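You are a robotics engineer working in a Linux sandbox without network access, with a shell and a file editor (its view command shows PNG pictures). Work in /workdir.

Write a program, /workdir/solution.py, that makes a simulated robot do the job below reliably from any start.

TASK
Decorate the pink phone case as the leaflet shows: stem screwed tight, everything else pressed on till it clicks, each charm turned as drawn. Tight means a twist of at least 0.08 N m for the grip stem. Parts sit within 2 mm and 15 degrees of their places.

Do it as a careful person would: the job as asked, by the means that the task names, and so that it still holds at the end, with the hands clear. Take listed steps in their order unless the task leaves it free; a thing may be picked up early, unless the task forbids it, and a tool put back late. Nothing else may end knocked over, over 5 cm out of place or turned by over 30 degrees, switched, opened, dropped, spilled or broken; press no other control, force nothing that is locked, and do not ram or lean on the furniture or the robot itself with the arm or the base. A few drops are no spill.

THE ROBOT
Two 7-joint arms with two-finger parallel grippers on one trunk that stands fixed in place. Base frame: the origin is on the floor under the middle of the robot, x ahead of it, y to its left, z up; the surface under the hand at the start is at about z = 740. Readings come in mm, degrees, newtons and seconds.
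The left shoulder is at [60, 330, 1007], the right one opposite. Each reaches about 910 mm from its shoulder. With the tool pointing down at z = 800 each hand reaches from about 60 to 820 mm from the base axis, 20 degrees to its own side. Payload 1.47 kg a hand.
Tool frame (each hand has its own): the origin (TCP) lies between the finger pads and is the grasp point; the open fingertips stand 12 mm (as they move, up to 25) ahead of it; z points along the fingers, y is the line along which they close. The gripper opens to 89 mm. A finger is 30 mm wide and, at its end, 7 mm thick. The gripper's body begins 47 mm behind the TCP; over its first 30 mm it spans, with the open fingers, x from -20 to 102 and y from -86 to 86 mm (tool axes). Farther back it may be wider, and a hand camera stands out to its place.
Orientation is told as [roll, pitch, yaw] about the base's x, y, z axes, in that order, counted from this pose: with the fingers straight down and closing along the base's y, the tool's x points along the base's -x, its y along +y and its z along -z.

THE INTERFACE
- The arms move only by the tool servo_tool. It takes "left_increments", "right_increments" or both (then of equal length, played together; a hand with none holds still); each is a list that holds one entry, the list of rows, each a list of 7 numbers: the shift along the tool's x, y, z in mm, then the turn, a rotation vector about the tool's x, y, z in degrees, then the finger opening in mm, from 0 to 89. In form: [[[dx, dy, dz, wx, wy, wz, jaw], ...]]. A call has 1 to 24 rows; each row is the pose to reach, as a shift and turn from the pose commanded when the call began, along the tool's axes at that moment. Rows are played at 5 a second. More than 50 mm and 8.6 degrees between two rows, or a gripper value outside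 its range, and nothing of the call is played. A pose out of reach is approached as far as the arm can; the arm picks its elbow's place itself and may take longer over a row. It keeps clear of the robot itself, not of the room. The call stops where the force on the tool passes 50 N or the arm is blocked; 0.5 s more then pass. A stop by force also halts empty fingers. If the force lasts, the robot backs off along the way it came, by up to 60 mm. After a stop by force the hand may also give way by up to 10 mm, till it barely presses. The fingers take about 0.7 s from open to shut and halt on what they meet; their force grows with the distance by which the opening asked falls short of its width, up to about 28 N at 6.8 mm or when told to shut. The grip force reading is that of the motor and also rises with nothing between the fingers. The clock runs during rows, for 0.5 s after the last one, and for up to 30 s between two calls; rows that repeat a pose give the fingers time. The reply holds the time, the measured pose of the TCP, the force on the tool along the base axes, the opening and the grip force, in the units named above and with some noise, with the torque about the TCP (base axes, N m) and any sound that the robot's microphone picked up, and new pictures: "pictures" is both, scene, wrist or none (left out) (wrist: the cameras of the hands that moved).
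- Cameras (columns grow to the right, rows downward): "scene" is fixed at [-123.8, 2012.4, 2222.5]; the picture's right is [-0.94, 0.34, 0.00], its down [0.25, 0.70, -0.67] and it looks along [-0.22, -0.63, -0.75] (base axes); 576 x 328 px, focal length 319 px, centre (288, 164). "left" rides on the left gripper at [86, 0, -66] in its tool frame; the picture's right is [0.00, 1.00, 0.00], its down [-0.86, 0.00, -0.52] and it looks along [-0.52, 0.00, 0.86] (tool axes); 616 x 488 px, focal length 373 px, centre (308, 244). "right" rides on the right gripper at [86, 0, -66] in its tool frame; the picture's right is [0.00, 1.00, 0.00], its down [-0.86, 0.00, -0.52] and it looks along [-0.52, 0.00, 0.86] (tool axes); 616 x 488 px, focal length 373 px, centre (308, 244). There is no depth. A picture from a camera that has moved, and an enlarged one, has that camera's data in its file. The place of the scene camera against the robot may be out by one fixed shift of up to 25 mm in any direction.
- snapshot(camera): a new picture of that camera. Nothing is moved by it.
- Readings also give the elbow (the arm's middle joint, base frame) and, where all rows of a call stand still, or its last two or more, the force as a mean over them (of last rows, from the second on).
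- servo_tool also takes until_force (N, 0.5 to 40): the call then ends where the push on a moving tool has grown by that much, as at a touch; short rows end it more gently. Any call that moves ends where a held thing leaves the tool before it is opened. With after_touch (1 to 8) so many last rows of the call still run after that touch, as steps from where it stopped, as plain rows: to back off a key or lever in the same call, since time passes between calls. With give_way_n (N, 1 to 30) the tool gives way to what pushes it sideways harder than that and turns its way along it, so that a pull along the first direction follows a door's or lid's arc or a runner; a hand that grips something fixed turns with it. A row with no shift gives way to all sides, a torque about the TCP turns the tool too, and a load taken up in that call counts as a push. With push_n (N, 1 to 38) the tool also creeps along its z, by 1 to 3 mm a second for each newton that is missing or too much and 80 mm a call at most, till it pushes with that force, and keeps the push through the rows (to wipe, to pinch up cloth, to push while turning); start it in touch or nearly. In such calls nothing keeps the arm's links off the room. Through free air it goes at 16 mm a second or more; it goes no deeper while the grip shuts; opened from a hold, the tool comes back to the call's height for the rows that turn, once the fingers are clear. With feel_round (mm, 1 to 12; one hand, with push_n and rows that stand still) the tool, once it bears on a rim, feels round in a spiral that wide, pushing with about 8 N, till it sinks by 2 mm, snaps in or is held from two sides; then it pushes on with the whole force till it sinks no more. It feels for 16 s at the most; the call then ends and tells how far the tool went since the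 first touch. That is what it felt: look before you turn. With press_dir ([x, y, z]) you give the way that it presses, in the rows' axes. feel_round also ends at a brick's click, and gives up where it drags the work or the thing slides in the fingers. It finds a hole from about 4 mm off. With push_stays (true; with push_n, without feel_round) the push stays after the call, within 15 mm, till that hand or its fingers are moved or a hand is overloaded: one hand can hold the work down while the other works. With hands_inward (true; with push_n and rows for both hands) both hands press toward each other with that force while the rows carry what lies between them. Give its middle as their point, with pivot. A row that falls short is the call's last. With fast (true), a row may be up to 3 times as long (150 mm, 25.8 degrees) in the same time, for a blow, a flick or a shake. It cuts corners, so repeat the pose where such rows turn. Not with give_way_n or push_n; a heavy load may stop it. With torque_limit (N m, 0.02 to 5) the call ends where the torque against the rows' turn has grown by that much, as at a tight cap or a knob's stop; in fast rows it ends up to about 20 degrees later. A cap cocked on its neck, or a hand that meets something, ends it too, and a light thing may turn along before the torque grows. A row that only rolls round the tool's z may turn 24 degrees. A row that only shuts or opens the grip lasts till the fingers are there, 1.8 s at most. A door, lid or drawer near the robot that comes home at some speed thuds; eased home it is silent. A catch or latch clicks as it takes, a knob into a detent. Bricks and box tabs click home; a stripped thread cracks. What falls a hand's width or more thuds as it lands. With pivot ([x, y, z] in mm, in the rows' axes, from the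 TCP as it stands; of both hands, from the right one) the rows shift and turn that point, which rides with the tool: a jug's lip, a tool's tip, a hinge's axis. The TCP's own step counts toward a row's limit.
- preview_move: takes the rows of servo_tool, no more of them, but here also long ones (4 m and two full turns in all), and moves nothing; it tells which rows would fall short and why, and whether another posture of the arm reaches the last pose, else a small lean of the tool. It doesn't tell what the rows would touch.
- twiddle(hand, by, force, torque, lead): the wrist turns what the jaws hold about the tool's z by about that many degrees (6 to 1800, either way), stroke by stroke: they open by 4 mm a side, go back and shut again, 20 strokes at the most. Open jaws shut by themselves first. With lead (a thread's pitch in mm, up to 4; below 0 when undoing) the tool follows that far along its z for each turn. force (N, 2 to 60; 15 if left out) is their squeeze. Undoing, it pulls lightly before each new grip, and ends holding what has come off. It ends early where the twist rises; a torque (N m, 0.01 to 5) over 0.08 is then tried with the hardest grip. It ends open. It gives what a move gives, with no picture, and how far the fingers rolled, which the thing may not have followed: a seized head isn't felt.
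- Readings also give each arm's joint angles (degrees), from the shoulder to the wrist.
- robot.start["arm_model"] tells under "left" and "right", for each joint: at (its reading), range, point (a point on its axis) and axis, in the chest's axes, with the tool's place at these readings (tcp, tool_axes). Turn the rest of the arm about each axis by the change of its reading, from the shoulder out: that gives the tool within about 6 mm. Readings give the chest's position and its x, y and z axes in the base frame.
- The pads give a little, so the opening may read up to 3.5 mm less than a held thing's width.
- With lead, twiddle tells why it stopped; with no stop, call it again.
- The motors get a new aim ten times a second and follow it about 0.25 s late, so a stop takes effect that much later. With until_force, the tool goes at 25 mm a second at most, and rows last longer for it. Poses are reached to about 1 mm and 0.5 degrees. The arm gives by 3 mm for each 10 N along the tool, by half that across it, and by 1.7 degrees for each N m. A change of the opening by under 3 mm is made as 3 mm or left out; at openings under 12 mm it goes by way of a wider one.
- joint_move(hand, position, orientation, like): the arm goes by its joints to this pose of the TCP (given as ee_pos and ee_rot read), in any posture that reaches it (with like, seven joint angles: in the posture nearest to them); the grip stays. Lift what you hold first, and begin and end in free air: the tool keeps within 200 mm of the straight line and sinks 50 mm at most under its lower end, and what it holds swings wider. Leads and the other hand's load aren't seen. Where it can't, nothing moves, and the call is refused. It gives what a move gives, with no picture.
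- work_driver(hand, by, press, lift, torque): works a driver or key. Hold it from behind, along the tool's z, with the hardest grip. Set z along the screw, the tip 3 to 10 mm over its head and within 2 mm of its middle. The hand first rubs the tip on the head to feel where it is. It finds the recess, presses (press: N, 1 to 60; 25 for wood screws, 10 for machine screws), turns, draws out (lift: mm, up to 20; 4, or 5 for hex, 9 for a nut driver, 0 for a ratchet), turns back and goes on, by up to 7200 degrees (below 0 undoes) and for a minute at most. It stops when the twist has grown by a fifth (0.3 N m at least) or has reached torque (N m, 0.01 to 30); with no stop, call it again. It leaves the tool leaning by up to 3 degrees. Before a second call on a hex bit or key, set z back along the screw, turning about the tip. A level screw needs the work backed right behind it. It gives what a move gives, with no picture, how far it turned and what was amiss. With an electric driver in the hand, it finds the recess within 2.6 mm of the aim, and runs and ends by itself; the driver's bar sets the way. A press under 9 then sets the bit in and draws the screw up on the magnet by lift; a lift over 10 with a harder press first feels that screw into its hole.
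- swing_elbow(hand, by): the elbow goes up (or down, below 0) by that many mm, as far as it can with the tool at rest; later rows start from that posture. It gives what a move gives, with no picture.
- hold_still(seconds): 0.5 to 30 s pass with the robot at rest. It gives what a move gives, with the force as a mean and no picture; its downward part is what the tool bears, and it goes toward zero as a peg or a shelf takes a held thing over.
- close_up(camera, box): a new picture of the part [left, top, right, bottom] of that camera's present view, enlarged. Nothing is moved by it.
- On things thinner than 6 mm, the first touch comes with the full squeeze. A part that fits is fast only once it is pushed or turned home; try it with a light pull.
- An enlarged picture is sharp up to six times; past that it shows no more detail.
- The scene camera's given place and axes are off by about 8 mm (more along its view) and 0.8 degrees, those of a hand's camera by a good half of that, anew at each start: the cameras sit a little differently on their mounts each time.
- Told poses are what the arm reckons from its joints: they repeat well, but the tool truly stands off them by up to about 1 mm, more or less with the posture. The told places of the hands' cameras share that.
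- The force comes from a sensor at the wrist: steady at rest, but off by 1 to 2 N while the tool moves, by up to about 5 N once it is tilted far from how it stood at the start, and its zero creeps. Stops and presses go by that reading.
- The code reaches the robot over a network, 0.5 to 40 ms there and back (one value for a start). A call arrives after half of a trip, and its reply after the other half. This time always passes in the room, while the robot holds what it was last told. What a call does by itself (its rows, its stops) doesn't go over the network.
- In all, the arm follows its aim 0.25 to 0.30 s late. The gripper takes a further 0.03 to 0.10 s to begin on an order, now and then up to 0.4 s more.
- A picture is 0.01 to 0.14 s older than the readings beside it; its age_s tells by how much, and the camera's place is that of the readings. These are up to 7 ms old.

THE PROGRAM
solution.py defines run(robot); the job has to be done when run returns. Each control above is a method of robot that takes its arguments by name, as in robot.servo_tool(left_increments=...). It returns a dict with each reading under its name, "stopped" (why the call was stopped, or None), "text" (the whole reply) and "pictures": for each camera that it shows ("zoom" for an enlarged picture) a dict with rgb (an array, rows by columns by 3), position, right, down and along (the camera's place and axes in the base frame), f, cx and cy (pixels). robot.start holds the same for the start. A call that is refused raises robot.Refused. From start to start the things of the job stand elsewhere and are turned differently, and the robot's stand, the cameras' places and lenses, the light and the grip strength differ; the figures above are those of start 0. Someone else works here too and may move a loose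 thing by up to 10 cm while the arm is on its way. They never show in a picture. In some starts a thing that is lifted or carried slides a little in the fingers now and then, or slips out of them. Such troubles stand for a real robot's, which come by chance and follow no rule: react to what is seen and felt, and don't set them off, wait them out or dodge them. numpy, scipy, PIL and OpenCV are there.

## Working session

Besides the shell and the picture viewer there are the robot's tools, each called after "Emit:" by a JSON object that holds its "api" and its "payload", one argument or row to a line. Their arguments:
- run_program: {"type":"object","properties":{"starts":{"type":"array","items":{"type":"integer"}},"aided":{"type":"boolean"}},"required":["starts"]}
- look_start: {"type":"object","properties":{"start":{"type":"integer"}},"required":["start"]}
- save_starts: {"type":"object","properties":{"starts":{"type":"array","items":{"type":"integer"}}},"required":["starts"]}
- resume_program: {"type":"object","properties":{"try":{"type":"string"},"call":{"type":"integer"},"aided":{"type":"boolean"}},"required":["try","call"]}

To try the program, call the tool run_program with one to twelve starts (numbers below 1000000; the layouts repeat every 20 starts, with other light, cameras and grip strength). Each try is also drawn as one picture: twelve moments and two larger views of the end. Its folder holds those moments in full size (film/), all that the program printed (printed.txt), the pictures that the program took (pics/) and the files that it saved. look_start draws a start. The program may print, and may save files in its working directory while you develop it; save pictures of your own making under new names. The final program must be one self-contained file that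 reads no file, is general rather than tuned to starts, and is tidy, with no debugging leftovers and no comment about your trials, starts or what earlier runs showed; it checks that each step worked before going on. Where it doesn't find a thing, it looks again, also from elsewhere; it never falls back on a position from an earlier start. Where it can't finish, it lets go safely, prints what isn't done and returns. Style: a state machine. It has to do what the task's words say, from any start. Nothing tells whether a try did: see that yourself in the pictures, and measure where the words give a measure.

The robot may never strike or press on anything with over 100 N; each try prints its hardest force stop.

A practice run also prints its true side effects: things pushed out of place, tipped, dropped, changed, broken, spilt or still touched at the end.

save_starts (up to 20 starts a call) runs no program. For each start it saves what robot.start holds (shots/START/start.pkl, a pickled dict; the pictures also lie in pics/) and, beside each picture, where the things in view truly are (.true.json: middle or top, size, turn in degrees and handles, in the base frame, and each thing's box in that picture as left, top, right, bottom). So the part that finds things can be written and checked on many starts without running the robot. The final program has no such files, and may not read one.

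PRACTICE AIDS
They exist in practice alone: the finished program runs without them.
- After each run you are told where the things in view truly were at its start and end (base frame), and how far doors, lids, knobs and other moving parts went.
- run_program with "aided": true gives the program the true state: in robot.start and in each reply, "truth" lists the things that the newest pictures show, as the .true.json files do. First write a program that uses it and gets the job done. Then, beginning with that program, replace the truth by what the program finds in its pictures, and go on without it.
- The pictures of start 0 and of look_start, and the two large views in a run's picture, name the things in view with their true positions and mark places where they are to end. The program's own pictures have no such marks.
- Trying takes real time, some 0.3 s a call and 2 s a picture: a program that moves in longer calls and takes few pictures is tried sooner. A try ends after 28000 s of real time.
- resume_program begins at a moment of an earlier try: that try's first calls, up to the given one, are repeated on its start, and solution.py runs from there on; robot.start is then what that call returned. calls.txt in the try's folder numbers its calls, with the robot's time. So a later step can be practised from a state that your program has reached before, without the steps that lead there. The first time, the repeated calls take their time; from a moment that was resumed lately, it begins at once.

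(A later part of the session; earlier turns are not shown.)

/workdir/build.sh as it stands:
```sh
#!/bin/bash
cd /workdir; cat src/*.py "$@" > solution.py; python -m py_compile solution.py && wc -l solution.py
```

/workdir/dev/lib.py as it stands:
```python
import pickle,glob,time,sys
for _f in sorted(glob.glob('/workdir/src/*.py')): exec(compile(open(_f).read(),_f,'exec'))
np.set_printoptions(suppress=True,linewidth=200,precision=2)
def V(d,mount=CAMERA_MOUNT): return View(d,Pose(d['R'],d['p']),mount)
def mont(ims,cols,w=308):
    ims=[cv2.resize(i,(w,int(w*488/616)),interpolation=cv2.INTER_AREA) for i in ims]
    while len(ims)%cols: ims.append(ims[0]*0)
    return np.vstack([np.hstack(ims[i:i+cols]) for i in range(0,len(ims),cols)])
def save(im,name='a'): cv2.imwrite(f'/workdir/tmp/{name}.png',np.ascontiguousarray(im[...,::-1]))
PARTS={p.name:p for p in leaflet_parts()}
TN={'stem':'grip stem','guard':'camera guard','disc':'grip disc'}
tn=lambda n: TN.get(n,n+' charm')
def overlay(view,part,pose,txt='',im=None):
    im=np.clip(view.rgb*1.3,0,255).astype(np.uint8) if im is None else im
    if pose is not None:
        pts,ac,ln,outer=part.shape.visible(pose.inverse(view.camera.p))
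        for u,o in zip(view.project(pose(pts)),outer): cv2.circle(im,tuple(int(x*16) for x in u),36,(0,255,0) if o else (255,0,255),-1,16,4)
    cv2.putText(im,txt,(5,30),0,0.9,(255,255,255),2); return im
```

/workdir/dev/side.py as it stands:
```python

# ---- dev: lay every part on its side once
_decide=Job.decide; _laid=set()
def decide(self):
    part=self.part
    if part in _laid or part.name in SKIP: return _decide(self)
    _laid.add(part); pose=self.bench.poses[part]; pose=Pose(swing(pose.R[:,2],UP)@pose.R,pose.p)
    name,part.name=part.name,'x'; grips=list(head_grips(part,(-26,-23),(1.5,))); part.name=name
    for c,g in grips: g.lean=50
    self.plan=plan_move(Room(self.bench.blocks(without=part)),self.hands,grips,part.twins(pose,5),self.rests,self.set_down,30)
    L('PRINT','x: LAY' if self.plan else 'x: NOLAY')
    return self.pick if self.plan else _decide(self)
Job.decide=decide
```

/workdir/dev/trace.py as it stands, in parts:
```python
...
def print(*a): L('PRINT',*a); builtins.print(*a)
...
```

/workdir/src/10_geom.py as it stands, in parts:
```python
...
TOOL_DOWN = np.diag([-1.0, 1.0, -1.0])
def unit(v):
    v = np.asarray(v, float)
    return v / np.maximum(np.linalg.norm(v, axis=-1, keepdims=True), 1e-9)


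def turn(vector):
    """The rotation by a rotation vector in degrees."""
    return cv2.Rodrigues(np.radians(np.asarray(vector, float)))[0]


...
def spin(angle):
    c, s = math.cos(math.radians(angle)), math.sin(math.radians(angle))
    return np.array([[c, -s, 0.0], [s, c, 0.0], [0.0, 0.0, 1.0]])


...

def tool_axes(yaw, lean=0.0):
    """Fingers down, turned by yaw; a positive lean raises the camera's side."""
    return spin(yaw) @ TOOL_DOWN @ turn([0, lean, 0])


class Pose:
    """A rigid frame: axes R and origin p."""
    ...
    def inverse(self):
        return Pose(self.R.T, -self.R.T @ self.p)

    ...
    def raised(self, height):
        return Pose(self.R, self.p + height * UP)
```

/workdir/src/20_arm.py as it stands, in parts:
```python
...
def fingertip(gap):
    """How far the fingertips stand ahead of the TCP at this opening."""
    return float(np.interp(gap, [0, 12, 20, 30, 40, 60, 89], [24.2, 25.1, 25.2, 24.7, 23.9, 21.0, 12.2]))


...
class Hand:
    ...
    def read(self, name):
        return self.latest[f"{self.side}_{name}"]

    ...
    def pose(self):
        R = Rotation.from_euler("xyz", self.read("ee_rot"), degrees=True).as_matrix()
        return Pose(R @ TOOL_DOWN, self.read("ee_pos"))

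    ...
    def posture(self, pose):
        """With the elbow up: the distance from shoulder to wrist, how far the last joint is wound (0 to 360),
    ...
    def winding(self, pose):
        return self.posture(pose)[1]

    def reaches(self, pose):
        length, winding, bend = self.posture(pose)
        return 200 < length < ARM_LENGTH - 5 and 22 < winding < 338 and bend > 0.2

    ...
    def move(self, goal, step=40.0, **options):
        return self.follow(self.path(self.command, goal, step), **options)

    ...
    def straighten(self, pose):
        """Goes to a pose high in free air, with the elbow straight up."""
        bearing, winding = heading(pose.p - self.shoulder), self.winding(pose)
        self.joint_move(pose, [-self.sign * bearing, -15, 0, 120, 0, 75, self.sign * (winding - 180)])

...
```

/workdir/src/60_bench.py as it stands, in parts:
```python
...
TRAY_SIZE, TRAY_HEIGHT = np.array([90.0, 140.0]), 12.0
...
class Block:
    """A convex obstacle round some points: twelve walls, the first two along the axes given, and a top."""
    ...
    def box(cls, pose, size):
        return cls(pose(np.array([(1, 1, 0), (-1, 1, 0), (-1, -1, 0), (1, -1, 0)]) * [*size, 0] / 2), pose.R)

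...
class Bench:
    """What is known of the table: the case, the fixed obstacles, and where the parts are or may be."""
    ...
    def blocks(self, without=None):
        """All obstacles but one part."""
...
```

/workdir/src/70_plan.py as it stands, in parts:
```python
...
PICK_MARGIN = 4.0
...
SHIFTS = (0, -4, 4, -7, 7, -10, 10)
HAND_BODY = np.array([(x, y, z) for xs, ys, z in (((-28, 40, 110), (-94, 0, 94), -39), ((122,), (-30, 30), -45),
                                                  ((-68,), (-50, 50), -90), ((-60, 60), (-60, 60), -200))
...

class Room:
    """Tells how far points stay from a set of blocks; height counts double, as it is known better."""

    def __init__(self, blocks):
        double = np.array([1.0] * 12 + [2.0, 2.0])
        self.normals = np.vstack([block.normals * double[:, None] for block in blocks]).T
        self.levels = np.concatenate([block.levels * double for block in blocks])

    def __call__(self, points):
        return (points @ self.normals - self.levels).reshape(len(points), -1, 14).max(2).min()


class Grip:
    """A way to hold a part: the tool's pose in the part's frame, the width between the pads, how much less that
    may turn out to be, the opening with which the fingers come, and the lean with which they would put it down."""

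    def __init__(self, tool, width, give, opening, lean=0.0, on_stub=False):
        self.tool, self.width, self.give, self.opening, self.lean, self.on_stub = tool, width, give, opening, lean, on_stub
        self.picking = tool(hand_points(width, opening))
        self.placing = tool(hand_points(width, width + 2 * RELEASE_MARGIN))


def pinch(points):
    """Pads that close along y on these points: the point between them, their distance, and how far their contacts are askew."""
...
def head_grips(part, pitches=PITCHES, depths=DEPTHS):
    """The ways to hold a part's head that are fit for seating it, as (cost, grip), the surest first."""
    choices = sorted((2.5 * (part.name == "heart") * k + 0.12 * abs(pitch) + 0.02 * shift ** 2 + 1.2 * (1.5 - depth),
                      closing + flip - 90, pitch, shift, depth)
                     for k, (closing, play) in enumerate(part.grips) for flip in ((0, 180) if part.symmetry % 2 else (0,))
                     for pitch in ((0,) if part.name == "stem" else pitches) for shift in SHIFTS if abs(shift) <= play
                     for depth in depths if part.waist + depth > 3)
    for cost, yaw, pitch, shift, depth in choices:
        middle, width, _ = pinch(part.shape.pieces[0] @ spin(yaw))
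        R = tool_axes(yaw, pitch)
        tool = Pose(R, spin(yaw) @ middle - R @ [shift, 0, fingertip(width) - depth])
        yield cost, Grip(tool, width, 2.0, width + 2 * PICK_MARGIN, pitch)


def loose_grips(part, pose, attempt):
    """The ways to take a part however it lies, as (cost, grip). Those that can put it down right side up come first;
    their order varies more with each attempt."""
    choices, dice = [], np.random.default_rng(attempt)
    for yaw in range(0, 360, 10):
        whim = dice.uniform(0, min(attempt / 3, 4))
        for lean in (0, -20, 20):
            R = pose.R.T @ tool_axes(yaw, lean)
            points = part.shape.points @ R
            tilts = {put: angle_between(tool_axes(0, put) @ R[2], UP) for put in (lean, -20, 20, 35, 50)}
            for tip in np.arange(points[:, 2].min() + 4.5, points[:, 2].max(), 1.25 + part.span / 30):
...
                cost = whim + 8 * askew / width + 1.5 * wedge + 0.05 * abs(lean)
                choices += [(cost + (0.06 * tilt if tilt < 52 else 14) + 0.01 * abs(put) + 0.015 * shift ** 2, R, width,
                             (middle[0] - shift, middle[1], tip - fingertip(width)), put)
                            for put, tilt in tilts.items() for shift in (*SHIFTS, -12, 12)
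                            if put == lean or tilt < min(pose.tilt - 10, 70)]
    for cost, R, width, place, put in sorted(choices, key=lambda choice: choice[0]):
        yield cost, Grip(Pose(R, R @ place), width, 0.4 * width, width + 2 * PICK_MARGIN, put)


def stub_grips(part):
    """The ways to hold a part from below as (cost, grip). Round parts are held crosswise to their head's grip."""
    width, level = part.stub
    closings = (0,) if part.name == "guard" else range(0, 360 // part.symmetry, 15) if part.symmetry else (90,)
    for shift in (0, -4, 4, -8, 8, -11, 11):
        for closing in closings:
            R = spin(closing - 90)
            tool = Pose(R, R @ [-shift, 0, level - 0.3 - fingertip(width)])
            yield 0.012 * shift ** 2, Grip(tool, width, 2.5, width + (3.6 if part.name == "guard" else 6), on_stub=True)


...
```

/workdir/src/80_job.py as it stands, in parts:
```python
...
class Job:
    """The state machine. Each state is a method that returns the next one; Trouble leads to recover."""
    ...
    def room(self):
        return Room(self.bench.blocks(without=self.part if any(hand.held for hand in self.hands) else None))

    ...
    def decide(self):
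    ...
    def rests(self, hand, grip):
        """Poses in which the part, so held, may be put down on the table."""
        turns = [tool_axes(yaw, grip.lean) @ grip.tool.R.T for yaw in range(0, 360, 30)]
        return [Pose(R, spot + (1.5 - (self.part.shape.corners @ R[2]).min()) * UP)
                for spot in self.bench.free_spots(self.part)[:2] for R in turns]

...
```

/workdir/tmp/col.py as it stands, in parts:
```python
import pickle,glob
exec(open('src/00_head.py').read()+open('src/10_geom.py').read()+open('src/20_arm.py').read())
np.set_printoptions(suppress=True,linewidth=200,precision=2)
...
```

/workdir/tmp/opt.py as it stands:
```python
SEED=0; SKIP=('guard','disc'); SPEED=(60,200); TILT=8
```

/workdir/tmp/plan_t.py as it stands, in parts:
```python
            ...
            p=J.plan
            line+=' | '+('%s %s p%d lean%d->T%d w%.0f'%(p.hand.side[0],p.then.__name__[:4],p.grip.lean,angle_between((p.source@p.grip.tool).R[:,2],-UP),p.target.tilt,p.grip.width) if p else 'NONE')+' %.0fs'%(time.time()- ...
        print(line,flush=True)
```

```bash
cd /workdir && cat > dev/plans.py <<'EOF'
exec(open('/workdir/dev/lib.py').read())
import json
for n in range(int(sys.argv[1]),20,int(sys.argv[2])):
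    class Rb:
        start=pickle.load(open(f'/workdir/shots/{n}/start.pkl','rb')); Refused=ValueError
    T={}
    for f in glob.glob(f'/workdir/shots/{n}/pics/*.true.json'): T.update({t['name']:t for t in json.load(open(f))['things']})
    J=Job(Rb); c=T['charm case']['centre']; case=Pose(spin(-90),[c[0],c[1],769]); B=J.bench=Bench(case,J.parts)
    B.trays=[Block.box(Pose(spin(-90),[c[0],c[1]+s*175,752]),TRAY_SIZE) for s in(1,-1)]
    B.spares=[np.array(T[k]['centre']) for k in('oval charm','pentagon charm') if k in T]
    P={}
    for p in J.parts:
        t=T.get(tn(p.name))
        if t and t['tilt']<3: R=spin(t['yaw']); P[p]=Pose(R,np.array(t['centre'])-R@p.shape.middle); B.spots[p]=[np.array(t['centre'])]
    line='%2d'%n
    for p in J.parts:
        if p in P:
            J.part=p; B.poses[p]=P[p]; J.plan=None
            try: J.decide()
            except Trouble: pass
            q=J.plan
            if not q: line+=' %s:NONE'%p.name[:3]
            else:
                m=q.grip.tool.inverse(np.array([0,0,p.waist])); room=Room(B.blocks(without=p))
                line+=' %s:%s%s,%d,%d,%.1f'%(p.name[:3],q.hand.side[0],'' if q.then==J.gauge else 'SET',round(q.grip.lean),round(m[0]),fingertip(q.grip.width)-m[2])
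                line+='/%.0f'%min(9,room(q.source(q.grip.picking)))
        B.seated.append(p)
    print(line,flush=True)
EOF
(python dev/plans.py 0 2 > tmp/p0.txt & python dev/plans.py 1 2 > tmp/p1.txt; wait); sort -n tmp/p0.txt tmp/p1.txt
```

```text
 0 ste:r,0,0,1.5/5 gua:l,0,0,0.8/9 rou:l,0,0,1.5/5 sta:l,0,0,1.5/5 squ:l,0,-7,1.5/5 tri:r,0,0,1.5/5 hex:l,0,0,1.5/9 dia:r,0,0,1.5/5 dis:r,0,4,1.5/6
 1 ste:l,0,0,1.5/5 gua:l,0,7,0.8/5 rou:l,0,0,1.5/9 sta:l,0,0,1.5/5 hea:r,0,0,1.5/5 squ:l,0,-7,1.5/5 tri:r,0,0,1.5/5 hex:l,0,0,1.5/5 dia:r,0,0,1.5/9 dis:r,0,0,1.5/6
 2 ste:l,0,0,1.5/5 gua:l,0,0,0.8/9 rou:l,0,0,1.5/7 sta:l,0,0,1.5/5 squ:l,0,-7,1.5/5 tri:r,0,0,1.5/5 hex:l,0,0,1.5/9 dia:r,0,0,1.5/5 dis:l,0,0,1.5/6
 3 ste:l,0,0,1.5/5 gua:l,0,0,0.8/9 rou:l,0,0,1.5/5 sta:l,0,0,1.5/5 hea:l,0,0,1.5/5 squ:l,0,-7,1.5/9 tri:l,0,0,1.5/8 hex:l,0,0,1.5/5 dia:r,0,0,1.5/5 dis:l,0,0,1.5/6
 4 ste:l,0,0,1.5/5 gua:l,0,0,0.8/9 rou:l,0,0,1.5/5 sta:l,0,0,1.5/9 hea:l,0,0,1.5/5 squ:l,0,-7,1.5/5 tri:r,5,-4,0.8/5 hex:l,0,0,1.5/5 dia:r,0,0,1.5/5 dis:l,0,0,1.5/6
 5 ste:l,0,0,1.5/5 gua:l,0,0,0.8/9 rou:l,0,-4,1.5/6 sta:l,0,0,1.5/5 squ:l,0,-7,1.5/9 tri:r,0,0,1.5/5 hex:l,0,0,1.5/9 dia:r,0,0,1.5/5 dis:l,0,0,1.5/6
 6 ste:r,0,0,1.5/5 gua:l,0,0,0.8/9 rou:l,0,0,1.5/5 sta:l,0,0,1.5/5 hea:r,0,0,1.5/5 squ:l,0,-7,1.5/9 tri:r,0,-7,1.5/5 hex:l,0,0,1.5/5 dia:r,0,0,1.5/5 dis:r,0,0,1.5/5
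 7 ste:l,0,0,1.5/5 gua:l,0,0,0.8/9 rou:l,0,0,1.5/5 sta:l,0,0,1.5/9 hea:r,0,1,1.5/4 squ:l,0,-7,1.5/5 tri:r,0,0,1.5/9 hex:l,0,0,1.5/5 dia:r,0,0,1.5/5 dis:l,0,0,1.5/6
 8 ste:r,0,0,1.5/9 gua:l,0,0,0.8/9 rou:l,0,0,1.5/5 sta:l,0,0,1.5/7 hea:r,0,0,1.5/5 squ:l,0,-7,1.5/5 tri:r,0,0,1.5/9 hex:l,0,0,1.5/5 dia:r,0,0,1.5/5 dis:r,0,0,1.5/6
 9 ste:r,0,0,1.5/5 gua:l,0,0,0.8/9 rou:l,0,0,1.5/5 sta:l,0,0,1.5/5 hea:r,0,0,1.5/5 squ:l,0,7,1.5/6 tri:r,0,0,1.5/8 hex:l,0,0,1.5/9 dia:r,0,0,1.5/5 dis:r,0,0,1.5/6
10 ste:r,0,0,1.5/5 gua:l,0,0,0.8/9 rou:l,0,0,1.5/5 sta:l,0,0,1.5/9 hea:r,0,0,1.5/5 squ:l,0,-7,1.5/5 tri:r,0,0,1.5/5 hex:l,0,0,1.5/5 dia:r,0,0,1.5/5 dis:l,0,0,1.5/6
11 ste:r,0,0,1.5/5 gua:l,0,0,0.8/9 rou:l,0,0,1.5/5 sta:l,0,0,1.5/5 tri:r,0,0,1.5/8 hex:l,0,0,1.5/5 dia:r,0,0,1.5/5
12 ste:r,0,0,1.5/5 gua:l,0,0,0.8/9 rou:l,0,0,1.5/5 sta:l,0,0,1.5/5 squ:l,0,-7,1.5/5 tri:r,0,0,1.5/5 hex:l,0,0,1.5/5 dia:r,0,0,1.5/5 dis:r,0,0,1.5/6
13 ste:r,0,0,1.5/5 gua:r,0,0,0.8/9 rou:l,0,0,1.5/5 sta:l,0,0,1.5/5 hea:r,0,4,1.5/6 squ:l,0,-7,1.5/5 tri:r,0,0,1.5/5 hex:l,0,0,1.5/5 dia:r,0,0,1.5/5 dis:r,0,0,1.5/6
14 ste:l,0,0,1.5/5 gua:l,0,0,0.8/9 rou:l,0,0,1.5/9 sta:l,0,0,1.5/9 hea:r,0,-4,1.5/5 squ:l,0,-7,1.5/5 tri:r,0,0,1.5/8 hex:l,0,0,1.5/5 dia:r,0,0,1.5/5 dis:r,0,0,1.5/6
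15 ste:r,0,0,1.5/5 gua:r,0,-4,0.8/4 rou:l,0,0,1.5/5 sta:l,0,0,1.5/3 hea:r,0,0,1.5/5 squ:l,0,-7,1.5/5 tri:r,0,0,1.5/9 hex:l,0,0,1.5/5 dia:r,0,0,1.5/5 dis:r,0,0,1.5/6
16 ste:r,0,0,1.5/5 gua:l,0,0,0.8/9 rou:l,0,0,1.5/5 sta:l,0,0,1.5/5 squ:l,0,-7,1.5/9 tri:r,0,0,1.5/5 hex:l,0,0,1.5/5 dia:r,0,0,1.5/5 dis:r,0,-4,1.5/6
17 ste:r,0,0,1.5/5 gua:l,0,0,0.8/9 rou:l,0,0,1.5/5 sta:l,0,0,1.5/5 hea:r,0,0,1.5/5 squ:l,0,-7,1.5/9 tri:r,0,0,1.5/9 hex:l,0,0,1.5/5 dia:r,0,0,1.5/5 dis:r,0,0,1.5/5
18 ste:r,0,0,1.5/5 gua:r,0,0,0.8/9 rou:l,5,-4,0.8/9 sta:r,10,-4,0.0/3 squ:l,0,-7,1.5/9 tri:r,0,0,1.5/5 hex:l,0,0,1.5/5 dia:r,0,0,1.5/5 dis:r,23,-10,-0.0/5
19 ste:r,0,0,1.5/5 gua:l,0,0,0.8/9 rou:l,0,0,1.5/5 sta:l,0,0,1.5/9 squ:l,0,-7,1.5/9 tri:r,0,0,1.5/5 hex:l,0,0,1.5/9 dia:r,0,0,1.5/9 dis:l,16,-7,0.0/4
```

```bash
cd /workdir && sed -i 's/part.twins(pose,5),self.rests,self.set_down,30)/part.twins(pose,5),lambda h,g:[q.raised(4) for q in self.rests(h,g)],self.set_down,30)/; s/(-26,-23),(1.5,)/(-26,-23),(1.5,0.8,0,-0.8)/' dev/side.py && cat > tmp/lay_t.py <<'EOF'
s=open('/workdir/dev/plans.py').read()
def L(*a): pass
s=s.replace("import json","import json\nSKIP=('guard','disc')\nexec(open('/workdir/dev/side.py').read())")
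exec(s)
EOF
python tmp/lay_t.py 14 3; ./build.sh dev/trace.py dev/side.py tmp/opt.py
```

```text
14 ste:rSET,50,7,-0.8/3 gua:l,0,0,0.8/9 rou:lSET,50,0,1.5/5 sta:lSET,50,0,-0.0/4 hea:rSET,50,4,-1.9/3 squ:l,0,-7,1.5/5 tri:rSET,50,0,-0.0/4 hex:l,0,0,1.5/5 dia:rSET,50,0,-0.8/2 dis:r,0,0,1.5/6
17 ste:rSET,50,7,-0.8/3 gua:l,0,0,0.8/9 rou:lSET,50,-4,-0.8/3 sta:l,0,0,1.5/5 hea:rSET,50,4,-1.9/3 squ:lSET,50,0,-0.0/4 tri:rSET,50,0,-0.0/4 hex:l,0,0,1.5/5 dia:rSET,50,0,-0.8/2 dis:r,0,0,1.5/5
1684 solution.py
```

Emit:
{"api": "run_program", "payload": {
  "starts": [14,17],
  "aided": true
}}

```text
start 14: the program ran to its end; ended at 1335 s after 787 calls; force stops 2, the hardest at 50 N; side effects: none; picture: runs/028_start14/film.png
truly, at the start (base frame, mm): star charm middle [543.0, 216.0, 758.0], turned 118.0 degrees; round charm middle [607.0, 210.0, 758.0], turned -56.0 degrees; triangle charm middle [567.0, -127.0, 758.0], turned 123.0 degrees; square charm middle [498.0, 220.0, 754.0], turned -60.0 degrees; heart charm middle [523.0, -130.0, 754.0], turned -50.0 degrees; diamond charm middle [598.0, -80.0, 754.0], turned -120.0 degrees; hexagon charm middle [573.0, 270.0, 754.0], turned -75.0 degrees; camera guard middle [340.0, 173.0, 744.0], turned -168.0 degrees; grip stem middle [498.0, -80.0, 759.0], turned -90.0 degrees; grip disc middle [435.0, -161.0, 745.0], turned 8.0 degrees; pentagon charm middle [549.0, -80.0, 754.0], turned -65.0 degrees; oval charm middle [523.0, 270.0, 754.0], turned -65.0 degrees; charm case middle [538.0, 70.0, 762.0], turned -90.0 degrees
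truly, at the end (base frame, mm): star charm middle [602.0, 49.0, 771.0], turned 125.0 degrees; round charm middle [571.0, 50.0, 771.0], turned 29.0 degrees; triangle charm middle [408.0, 13.0, 748.0], turned -13.0 degrees; square charm middle [504.0, 46.0, 771.0], turned -90.0 degrees; heart charm middle [486.0, 71.0, 771.0], turned -90.0 degrees; camera guard middle [585.0, 90.0, 770.0], turned -90.0 degrees; grip stem middle [533.0, 71.0, 776.0], turned -176.0 degrees; grip disc middle [435.0, -161.0, 745.0], turned 8.0 degrees; purple lead middle [438.0, 565.0, 742.0]
round: it is no longer where it was
triangle: the fingers did not close on it as planned
triangle: the fingers did not close on it as planned
triangle: the fingers did not close on it as planned
triangle: the fingers did not close on it as planned
triangle: stopped in row 4 (right hand): the force on the tool changed by as much as was asked; the commanded pose now lies on the row's line, as far along as the tool got
triangle: the fingers did not close on it as planned
triangle: the fingers did not close on it as planned
triangle: the fingers did not close on it as planned
triangle: stopped in row 3 (left hand): the force on the tool changed by as much as was asked; the commanded pose now lies on the row's line, as far along as the tool got
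triangle: stopped in row 3 (left hand): the force on the tool changed by as much as was asked; the commanded pose now lies on the row's line, as far along as the tool got
triangle: the fingers did not close on it as planned
triangle: the fingers did not close on it as planned
Not done: triangle, hexagon, diamond, disc

start 17: the program ran to its end; ended at 1139 s after 663 calls; force stops 0; side effects: none; picture: runs/028_start17/film.png
truly, at the start (base frame, mm): star charm middle [549.0, 120.0, 754.0], turned -70.0 degrees; round charm middle [598.0, 120.0, 754.0], turned -90.0 degrees; triangle charm middle [600.0, -218.0, 758.0], turned -94.0 degrees; square charm middle [505.0, 128.0, 758.0], turned 148.0 degrees; heart charm middle [523.0, -230.0, 754.0], turned -50.0 degrees; diamond charm middle [598.0, -180.0, 754.0], turned -120.0 degrees; hexagon charm middle [573.0, 170.0, 754.0], turned -75.0 degrees; camera guard middle [525.0, 250.0, 744.0], turned -71.0 degrees; grip stem middle [498.0, -180.0, 759.0], turned -90.0 degrees; grip disc middle [414.0, -46.0, 745.0], turned -103.0 degrees; oval charm middle [523.0, 170.0, 754.0], turned -65.0 degrees; charm case middle [538.0, -30.0, 762.0], turned -90.0 degrees; pentagon charm middle [549.0, -180.0, 754.0], turned -65.0 degrees; leaflet middle [776.0, 89.0, 873.0], turned -96.0 degrees; purple lead middle [438.0, 465.0, 742.0]; small purple plug middle [557.0, 441.0, 744.0], turned -90.0 degrees
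truly, at the end (base frame, mm): star charm middle [549.0, 120.0, 754.0], turned -70.0 degrees; round charm middle [598.0, 120.0, 754.0], turned -90.0 degrees; triangle charm middle [600.0, -218.0, 758.0], turned -94.0 degrees; square charm middle [505.0, 128.0, 758.0], turned 148.0 degrees; heart charm middle [523.0, -230.0, 754.0], turned -50.0 degrees; diamond charm middle [598.0, -180.0, 754.0], turned -120.0 degrees; hexagon charm middle [573.0, 170.0, 754.0], turned -75.0 degrees; camera guard middle [525.0, 250.0, 744.0], turned -71.0 degrees; grip stem middle [385.0, 6.0, 751.0], turned 112.0 degrees; grip disc middle [414.0, -46.0, 745.0], turned -103.0 degrees; purple lead middle [438.0, 465.0, 742.0]; oval charm middle [523.0, 170.0, 754.0], turned -65.0 degrees; pentagon charm middle [549.0, -180.0, 754.0], turned -65.0 degrees; pocket power bank middle [673.0, 495.0, 771.0], turned -90.0 degrees; pocket power bank middle [673.0, 550.0, 771.0], turned -90.0 degrees
Not done: stem, guard, round, star, heart, square, triangle, hexagon, diamond, disc
```

```bash
cd /workdir && python dev/sum.py 028 | cut -c1-200
```

```text
##### 028_start14

42.9 stem: T2 !!LAY SET_DOWN
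75.8 stem: T91 r(set_,48,91,-1) SET_DOWN
132.2 stem: T2 l(gaug,0,0,0) =>z776 y-175 T0
270.8 guard: T1 l(gaug,0,0,-0) =>z770 y-90 T0
319.2 round: T0 !!LAY SET_DOWN
356.2 round: T90 l(set_,-14,90,-9) !!it is no longer where it was RECOVER
395.2 round: T90 r(set_,-163,90,-9) SET_DOWN
492.4 round: T0 l(gaug,0,0,0) =>z771 y29 T0
548.8 star: T0 !!LAY SET_DOWN
580.2 star: T89 l(set_,-35,90,-6) SET_DOWN
630.9 star: T26 l(gaug,-90,10,-4) =>z771 y125 T0
697.9 heart: T0 !!LAY SET_DOWN
736.5 heart: T90 r(set_,1,90,-12) SET_DOWN
783.1 heart: T26 r(gaug,0,0,7) =>z771 y-90 T0
825.6 square: T0 !!NOLAY l(gaug,0,0,-4) =>z771 y-90 T0
870.8 triangle: T1 !!LAY SET_DOWN
907.2 triangle: T90 r(set_,-60,70,-3) !!the fingers did not close on it as planned RECOVER
934.9 triangle: T90 r(set_,-60,70,-1) !!the fingers did not close on it as planned RECOVER
969.6 triangle: T90 r(set_,60,71,-1) !!the fingers did not close on it as planned RECOVER
1003.0 triangle: T90 r(set_,60,70,-3) !!the fingers did not close on it as planned RECOVER
1037.1 triangle: T90 r(set_,60,90,-7) !!stopped in row 4 (right hand): the force on the tool changed by as much as was asked; the commanded pose now l RECOVER
1073.8 triangle: T90 r(set_,60,71,-1) !!the fingers did not close on it as planned RECOVER
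1107.0 triangle: T90 l(set_,60,70,-3) !!the fingers did not close on it as planned RECOVER
1149.4 triangle: T90 l(set_,60,70,-10) !!the fingers did not close on it as planned RECOVER
1190.3 triangle: T90 l(set_,60,90,-13) !!stopped in row 3 (left hand): the force on the tool changed by as much as was asked; the commanded pose now li RECOVER
1226.9 triangle: T89 l(set_,60,90,-13) !!stopped in row 3 (left hand): the force on the tool changed by as much as was asked; the commanded pose now li RECOVER
1262.2 triangle: T89 l(set_,60,90,-13) **thud !!the fingers did not close on it as planned RECOVER
1296.8 triangle: T89 r(set_,60,70,-1) !!the fingers did not close on it as planned RECOVER
1330.4 triangle: FINISH !!triangle, hexagon, diamond, disc
##### 028_start17

47.3 stem: T2 !!LAY SET_DOWN
85.2 stem: T123 l(set_,61,123,-1) SET_DOWN
134.8 stem: T125 r(set_,-102,125,-2) SET_DOWN
173.8 stem: T124 l(set_,98,125,2) SET_DOWN
222.1 stem: T124 l(set_,91,125,-2) SET_DOWN
268.3 stem: T124 l(set_,12,125,2) SET_DOWN
315.4 stem: T124 l(set_,104,124,2) SET_DOWN
350.8 stem: T124 l(set_,-48,124,-2) SET_DOWN
399.3 stem: T124 l(set_,98,124,-2) SET_DOWN
448.5 stem: T125 r(set_,-15,125,2) SET_DOWN
486.3 stem: T124 l(set_,143,125,2) SET_DOWN
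540.2 stem: T125 l(set_,124,125,0) SET_DOWN
589.4 stem: T124 l(set_,153,125,2) SET_DOWN
636.6 stem: T124 r(set_,-59,125,-2) SET_DOWN
675.6 stem: T124 r(set_,5,125,1) SET_DOWN
720.6 stem: T124 l(set_,140,125,2) SET_DOWN
770.0 stem: T125 l(set_,-6,125,2) SET_DOWN
815.2 stem: T124 r(set_,-43,124,-3) SET_DOWN
855.8 stem: T124 l(set_,166,124,2) SET_DOWN
911.0 stem: T124 l(set_,28,125,1) SET_DOWN
957.5 stem: T124 r(set_,-21,125,-2) SET_DOWN
992.4 stem: T124 l(set_,150,125,2) SET_DOWN
1047.2 stem: T125 l(set_,-15,125,-2) SET_DOWN
1093.4 stem: T124 r(set_,96,125,-2) SET_DOWN
1134.2 stem: FINISH !!stem, guard, round, star, heart, square, triangle, hexagon, diamond, disc
```

```bash
cd /workdir && cat > dev/probe_b.py <<'EOF'

def run(robot):
    J=Job(robot); h=J.hands[0]
    h.straighten(Pose(tool_axes(90),[340,200,900]))
    for gap,pitch,roll in [(9,0,0),(9,0,30),(9,0,40),(9,0,45),(9,0,50),(9,0,60),(20,0,45),(9,0,-50),(9,-30,0),(9,-40,0),(9,50,0),(9,60,0),(9,70,0)]:
        h.jaw=gap; best=None
        for yaw in range(0,360,15):
            P=Pose(tool_axes(yaw,pitch)@turn([roll,0,0]),[370,200,770])
            if h.reaches(P) and h.reaches(P.raised(70)):
                c=abs(h.posture(P)[0]-480)/100+abs(h.winding(P)-180)/100+(P([0,0,-90])[0]<340)*3
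                if best is None or c<best[0]: best=c,P
        P=best[1]
        h.move(Pose(h.command.R,[370,200,880])); h.move(Pose(P.R,[370,200,880])); s=h.move(P.raised(60),10,until_force=5)
        s=h.move(P.raised(-40),3,until_force=3)
        tip=h.pose([0,0,fingertip(gap)])
        print(gap,pitch,roll,'tip z %.1f'%(tip[2]-740),'xy',tip[:2].round(),'F',h.force,'T',h.read('wrist_torque'),'tool z',h.pose.R[:,2].round(2),(s or '')[:40])
        h.move(h.command.raised(60),10)
EOF
./build.sh dev/probe_b.py
```

```text
1618 solution.py
```

Emit:
{"api": "run_program", "payload": {
  "starts": [17],
  "aided": true
}}

```text
start 17: the program crashed; ended at 153 s after 56 calls; force stops 0; side effects: none; picture: runs/029_start17/film.png
truly, at the start (base frame, mm): star charm middle [549.0, 120.0, 754.0], turned -70.0 degrees; round charm middle [598.0, 120.0, 754.0], turned -90.0 degrees; triangle charm middle [600.0, -218.0, 758.0], turned -94.0 degrees; square charm middle [505.0, 128.0, 758.0], turned 148.0 degrees; heart charm middle [523.0, -230.0, 754.0], turned -50.0 degrees; diamond charm middle [598.0, -180.0, 754.0], turned -120.0 degrees; hexagon charm middle [573.0, 170.0, 754.0], turned -75.0 degrees; camera guard middle [525.0, 250.0, 744.0], turned -71.0 degrees; grip stem middle [498.0, -180.0, 759.0], turned -90.0 degrees; grip disc middle [414.0, -46.0, 745.0], turned -103.0 degrees; oval charm middle [523.0, 170.0, 754.0], turned -65.0 degrees; charm case middle [538.0, -30.0, 762.0], turned -90.0 degrees; pentagon charm middle [549.0, -180.0, 754.0], turned -65.0 degrees; leaflet middle [776.0, 89.0, 873.0], turned -96.0 degrees; purple lead middle [438.0, 465.0, 742.0]; small purple plug middle [557.0, 441.0, 744.0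], turned -90.0 degrees
truly, at the end (base frame, mm): star charm middle [549.0, 120.0, 754.0], turned -70.0 degrees; round charm middle [598.0, 120.0, 754.0], turned -90.0 degrees; triangle charm middle [600.0, -218.0, 758.0], turned -94.0 degrees; square charm middle [505.0, 128.0, 758.0], turned 148.0 degrees; heart charm middle [523.0, -230.0, 754.0], turned -50.0 degrees; diamond charm middle [598.0, -180.0, 754.0], turned -120.0 degrees; hexagon charm middle [573.0, 170.0, 754.0], turned -75.0 degrees; camera guard middle [525.0, 250.0, 744.0], turned -71.0 degrees; grip stem middle [498.0, -180.0, 759.0], turned -90.0 degrees; grip disc middle [414.0, -46.0, 745.0], turned -103.0 degrees; oval charm middle [523.0, 170.0, 754.0], turned -65.0 degrees; purple lead middle [438.0, 465.0, 742.0]; charm case middle [538.0, -30.0, 762.0], turned -90.0 degrees; small purple plug middle [557.0, 441.0, 744.0], turned -90.0 degrees; pentagon charm middle [549.0, -180.0, 754.0], turned -65.0 degrees; leaflet middle [776.0, 89.0, 873.0], turned -96.0 degrees
9 0 0 tip z 0.6 xy [370. 200.] F [ 0.9  0.2 -0.9] T [-0.03, 0.13, 0.0] tool z [ 0.  0. -1.] stopped in row 24 (left hand): the force
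9 0 30 tip z 5.1 xy [361. 209.] F [ 0.4 -0.5  0.8] T [0.13, 0.1, 0.02] tool z [-0.35  0.35 -0.87] stopped in row 24 (left hand): the force
9 0 40 tip z 6.7 xy [357. 208.] F [0.1 0.4 1.1] T [0.04, 0.06, 0.05] tool z [-0.56  0.32 -0.76] stopped in row 24 (left hand): the force
9 0 45 tip z 7.4 xy [355. 209.] F [0.4 0.7 1.6] T [0.02, 0.11, 0.09] tool z [-0.61  0.35 -0.71] stopped in row 24 (left hand): the force
9 0 50 tip z 8.9 xy [353. 210.] F [0.  0.4 1.3] T [0.07, 0.08, 0.05] tool z [-0.66  0.38 -0.65] stopped in row 24 (left hand): the force
9 0 60 tip z 15.7 xy [360. 218.] F [0.2 0.3 1.3] T [-0.03, -0.04, 0.1] tool z [-0.43  0.75 -0.51] stopped in row 23 (left hand): the force
20 0 45 tip z 11.5 xy [355. 209.] F [-0.1  0.5  1.1] T [0.05, 0.06, 0.04] tool z [-0.62  0.35 -0.7 ] stopped in row 23 (left hand): the force
9 0 -50 tip z 8.8 xy [352. 205.] F [-0.3  0.6  2.6] T [0.04, 0.01, 0.05] tool z [-0.74  0.2  -0.64] stopped in row 24 (left hand): the force
9 -30 0 tip z 8.1 xy [359. 206.] F [ 0.4 -0.1  0.4] T [0.07, 0.07, 0.01] tool z [-0.44  0.25 -0.86] stopped in row 23 (left hand): the force
9 -40 0 tip z 10.3 xy [356. 208.] F [ 0.5 -0.5  1.1] T [0.11, 0.04, -0.02] tool z [-0.56  0.32 -0.76] stopped in row 23 (left hand): the force
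9 50 0 tip z 11.6 xy [375. 218.] F [-0.1 -0.5  0.8] T [0.07, -0.06, 0.09] tool z [ 0.2   0.74 -0.64] stopped in row 23 (left hand): the force
Traceback (most recent call last):
  File "solution.py", line 1613, in run
    P=best[1]
      ~~~~^^^
TypeError: 'NoneType' object is not subscriptable
```

```bash
cd /workdir
python - <<'EOF'
p='src/10_geom.py'; s=open(p).read()
s=s.replace('''def tool_axes(yaw, lean=0.0):
    """Fingers down, turned by yaw; a positive lean raises the camera's side."""
    return spin(yaw) @ TOOL_DOWN @ turn([0, lean, 0])''','''def tool_axes(yaw, lean=0.0, roll=0.0):
    """Fingers down, turned by yaw; a positive lean raises the camera's side, and a roll one of the fingers."""
    return spin(yaw) @ TOOL_DOWN @ turn([roll, lean, 0])''')
open(p,'w').write(s)

p='src/70_plan.py'; s=open(p).read()
a=s.index('HAND_BODY ='); b=s.index('class Room:')
s=s[:a]+'''PICK_STANCES = ((0, 0), (20, 0), (-15, 0), (-28, 0), (0, 10), (0, -10), (0, 20), (0, -20))
PUT_STANCES = ((-28, 0), (20, 0), (35, 0), (50, 0), (0, 25), (0, -25), (0, 45), (0, -45))


@functools.lru_cache(maxsize=256)
def hand_points(narrow, wide):
    """Points round the hand, in tool axes, while its opening goes from narrow to wide."""
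    tip, half = fingertip(narrow), wide / 2
    profile = [(narrow / 2, tip), (half + 2, tip), (half + 7, tip), (half + 9.5, tip - 3.5), (half + 12, tip - 7),
               (half + 14, tip - 11), (half + 20, tip - 20), (half + 32, tip - 38)]
    body = [(x, 58 + 0.4 * wide, -39) for x in (-28, 40, 110)] + [(-28, 0, -39), (122, 30, -45), (-68, 50, -90),
                                                                   (-60, 60, -200), (60, 60, -200)]
    half_hand = np.array([(x, y, z) for x in np.linspace(-15, 15, 7) for y, z in profile] + body)
    return np.vstack([half_hand, half_hand * [1, -1, 1]])


'''+s[b:]
s=s.replace('''the opening with which the fingers come, and the lean with which they would put it down."""

    def __init__(self, tool, width, give, opening, lean=0.0, on_stub=False):
        self.tool, self.width, self.give, self.opening, self.lean, self.on_stub = tool, width, give, opening, lean, on_stub''','''the opening with which the fingers come, and their lean and roll for putting it down."""

    def __init__(self, tool, width, give, opening, stance=(0, 0), on_stub=False):
        self.tool, self.width, self.give, self.opening, self.stance, self.on_stub = tool, width, give, opening, stance, on_stub''')
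s=s.replace("width + 2 * PICK_MARGIN, pitch)","width + 2 * PICK_MARGIN, (pitch, 0))")
a=s.index('def loose_grips'); b=s.index('def stub_grips')
s=s[:a]+'''def awkwardness(part, ups):
    """For each of these upward directions in the part's frame: how hard it is to take once it has toppled to rest."""
    arms, rests = part.shape.bulk.mean(0) - part.shape.corners, ups
    for _ in range(120):
        lowest = arms[(rests @ arms.T).argmax(1)]
        rests = unit(rests - 0.02 * unit(lowest - rests * (lowest * rests).sum(1, keepdims=True)))
    tilts, falls = np.degrees(np.arccos(np.clip([rests[:, 2], (rests * ups).sum(1)], -1, 1)))
    return np.interp(tilts, [0, 37, 43, 60, 160, 175], [0, 2, 8, 15, 15, 5]) + 0.06 * falls


def loose_grips(part, pose, attempt):
    """The ways to take a part however it lies, as (cost, grip). Those that can put it down more handily come first;
    their order varies more with each attempt."""
    choices, dice = [], np.random.default_rng(attempt)
    for yaw in range(0, 360, 10):
        whim = dice.uniform(0, min(attempt / 3, 4))
        for pick in PICK_STANCES:
            R, puts = pose.R.T @ tool_axes(yaw, *pick), (pick, *PUT_STANCES)
            outcomes = awkwardness(part, np.array([R @ tool_axes(0, *put)[2] for put in puts]))
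            points = part.shape.points @ R
            for tip in np.arange(points[:, 2].min() + 5, points[:, 2].max(), 1.25 + part.span / 30):
                middle, width, askew = pinch(points[points[:, 2] < tip - 1])
                wedge = width - np.ptp(points[points[:, 2] < tip - 3, 1])
                cost = whim + 14 * askew / width + 4 * wedge + 0.05 * math.hypot(*pick)
                choices += [(cost + outcome + 0.01 * math.hypot(*put) + 0.015 * shift ** 2, R, width,
                             (middle[0] - shift, middle[1], tip - fingertip(width)), put)
                            for put, outcome in zip(puts, outcomes) for shift in (*SHIFTS, -12, 12)
                            if wedge < 1 and (put is pick or outcome < outcomes[0] - 1)]
    for cost, R, width, place, put in sorted(choices, key=lambda choice: choice[0]):
        yield cost, Grip(Pose(R, R @ place), width, 0.4 * width, width + 2 * PICK_MARGIN, put)


'''+s[b:]
open(p,'w').write(s)
p='src/80_job.py'; s=open(p).read()
s=s.replace("tool_axes(yaw, grip.lean)","tool_axes(yaw, *grip.stance)").replace("spot + (1.5 - (self.part","spot + (3 - (self.part")
open(p,'w').write(s)
for p in('tmp/plan_t.py','dev/plans.py'):
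    s=open(p).read(); s=s.replace("round(q.grip.lean)","q.grip.stance[0]").replace("'%s %s p%d lean","'%s %s %s lean").replace("p.grip.lean","p.grip.stance"); open(p,'w').write(s)
s=open('dev/side.py').read(); open('dev/side.py','w').write(s.replace("g.lean=50","g.stance=(50,0)"))
EOF
timeout 560 python tmp/plan_t.py 1 | grep -v T180
```

```text
stem     T 23 h10.8: | r gaug (0, 0) lean22->T0 w26 0s | l gaug (0, 0) lean22->T0 w26 0s | l gaug (0, 0) lean22->T0 w26 0s | r gaug (0, 0) lean22->T0 w26 0s
stem     T120 h11.8: | r set_ (50, 0) lean14->T55 w26 2s | l set_ (35, 0) lean0->T150 w27 3s | r set_ (0, 45) lean19->T167 w20 2s | r set_ (35, 0) lean27->T57 w26 2s
stem     T 90 h12.7: | r set_ (35, 0) lean14->T40 w26 4s | l set_ (0, -25) lean9->T55 w24 3s | l set_ (0, 25) lean9->T56 w24 2s | r set_ (0, -45) lean0->T45 w8 4s
guard    T 90 h15.5: | l set_ (50, 0) lean14->T25 w61 3s | l set_ (50, 0) lean0->T40 w61 2s | l set_ (35, 0) lean27->T27 w61 3s | r set_ (50, 0) lean14->T25 w61 3s
guard    T 90 h30.5: | r set_ (0, 45) lean0->T45 w9 7s | l set_ (0, 45) lean0->T45 w9 7s | l set_ (50, 0) lean27->T13 w31 7s | r set_ (50, 0) lean27->T12 w31 8s
round    T 32 h7.5: | l gaug (0, 0) lean31->T0 w17 0s | l set_ (0, 0) lean0->T31 w18 5s | r gaug (10, 0) lean41->T0 w17 3s | l gaug (0, 0) lean31->T0 w17 0s
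round    T 90 h8.4: | l set_ (0, 45) lean0->T45 w8 1s | l set_ (35, 0) lean0->T65 w17 6s | l set_ (0, 25) lean0->T65 w13 3s | l set_ (35, 0) lean0->T55 w17 2s
star     T 32 h7.4: | l gaug (10, 0) lean22->T0 w19 0s | l set_ (0, 0) lean0->T31 w20 2s | l gaug (16, 0) lean17->T0 w19 0s | l gaug (-10, 0) lean22->T0 w19 0s
star     T 25 h7.6: | r gaug (-5, 0) lean20->T0 w19 0s | l set_ (0, 0) lean0->T25 w21 2s | l set_ (-28, 0) lean0->T2 w20 2s | r gaug (-5, 0) lean20->T0 w19 0s
star     T 90 h8.5: | r set_ (0, 45) lean0->T45 w8 1s | l set_ (-28, 0) lean19->T56 w14 2s | l set_ (0, 45) lean0->T45 w8 1s | l set_ (0, 45) lean0->T45 w8 1s
heart    T 46 h7.3: | r set_ (35, 0) lean9->T10 w16 1s | l set_ (0, 10) lean9->T45 w16 6s | r set_ (50, 0) lean0->T66 w17 4s | r set_ (35, 0) lean9->T9 w16 1s
heart    T 33 h7.6: | r gaug (-5, 0) lean28->T0 w17 0s | l set_ (0, 0) lean0->T33 w19 2s | r set_ (0, 0) lean0->T33 w18 1s | l gaug (-5, 0) lean28->T0 w17 0s
heart    T 34 h6.6: | l gaug (0, 0) lean33->T0 w18 0s | l set_ (0, 0) lean0->T33 w19 2s | l gaug (-23, 0) lean10->T0 w18 0s | r gaug (0, 0) lean33->T0 w18 0s
heart    T 90 h6.7: | r set_ (0, 45) lean9->T57 w13 1s | l set_ (0, 45) lean9->T136 w12 2s | l set_ (0, 45) lean0->T134 w9 2s | l set_ (0, 45) lean9->T54 w13 1s
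heart    T 90 h9.3: | l set_ (35, 0) lean14->T44 w19 2s | l set_ (20, 0) lean20->T62 w18 4s | l set_ (20, 0) lean14->T55 w19 3s | r set_ (35, 0) lean0->T56 w19 2s
square   T 36 h7.4: | r gaug (0, 0) lean36->T0 w15 0s | l set_ (-15, 0) lean14->T36 w17 2s | r set_ (0, 10) lean9->T36 w16 1s | r gaug (0, 0) lean36->T0 w15 0s
square   T 25 h7.9: | l gaug (5, 0) lean21->T0 w15 0s | l gaug (-16, 0) lean17->T0 w15 0s | r set_ (0, 0) lean0->T25 w21 1s | l gaug (-5, 0) lean21->T0 w15 0s
square   T 90 h7.6: | r set_ (50, 0) lean0->T40 w15 2s | l set_ (35, 0) lean0->T58 w17 2s | r set_ (0, -45) lean19->T44 w8 3s | l set_ (35, 0) lean14->T40 w16 2s
square   T 90 h7.3: | l set_ (0, 45) lean0->T45 w8 1s | l set_ (20, 0) lean14->T55 w15 4s | l set_ (20, 0) lean14->T55 w15 3s | l set_ (0, 45) lean0->T45 w8 1s
triangle T 48 h6.5: | l set_ (50, 0) lean0->T2 w19 1s | l set_ (0, 0) lean0->T48 w19 2s | r set_ (0, 0) lean0->T48 w19 3s | r set_ (0, 0) lean0->T48 w18 2s
triangle T 90 h5.5: | r set_ (0, -45) lean9->T144 w8 1s | l set_ (0, 45) lean0->T61 w9 3s | l set_ (0, 45) lean9->T141 w9 1s | r set_ (0, -45) lean19->T136 w8 1s
hexagon  T 34 h7.4: | r gaug (10, 0) lean25->T0 w16 0s | l set_ (20, 0) lean9->T11 w16 2s | r set_ (0, 0) lean0->T33 w18 2s | r gaug (10, 0) lean25->T0 w16 0s
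hexagon  T 90 h8.0: | r set_ (35, 0) lean0->T55 w19 2s | l set_ (0, 45) lean0->T45 w8 2s | l set_ (0, 45) lean0->T45 w8 1s | r set_ (35, 0) lean0->T56 w19 2s
diamond  T 44 h6.7: | r set_ (35, 0) lean9->T7 w12 1s | l set_ (35, 0) lean9->T7 w12 1s | l set_ (0, -45) lean14->T60 w13 2s | l set_ (35, 0) lean9->T7 w13 1s
diamond  T 90 h5.9: | r set_ (0, -45) lean14->T134 w8 1s | l set_ (0, 45) lean0->T131 w12 2s | r set_ (35, 0) lean10->T55 w15 2s | l set_ (50, 0) lean14->T48 w15 1s
diamond  T 90 h6.3: | l set_ (50, 0) lean14->T42 w16 1s | l set_ (0, 45) lean9->T117 w15 2s | r set_ (35, 0) lean9->T57 w15 2s | l set_ (50, 0) lean14->T45 w16 1s
disc     T 90 h17.0: | r set_ (50, 0) lean15->T25 w34 3s | l set_ (50, 0) lean19->T38 w34 3s | l set_ (50, 0) lean19->T37 w35 2s | r set_ (50, 0) lean0->T40 w34 3s
```

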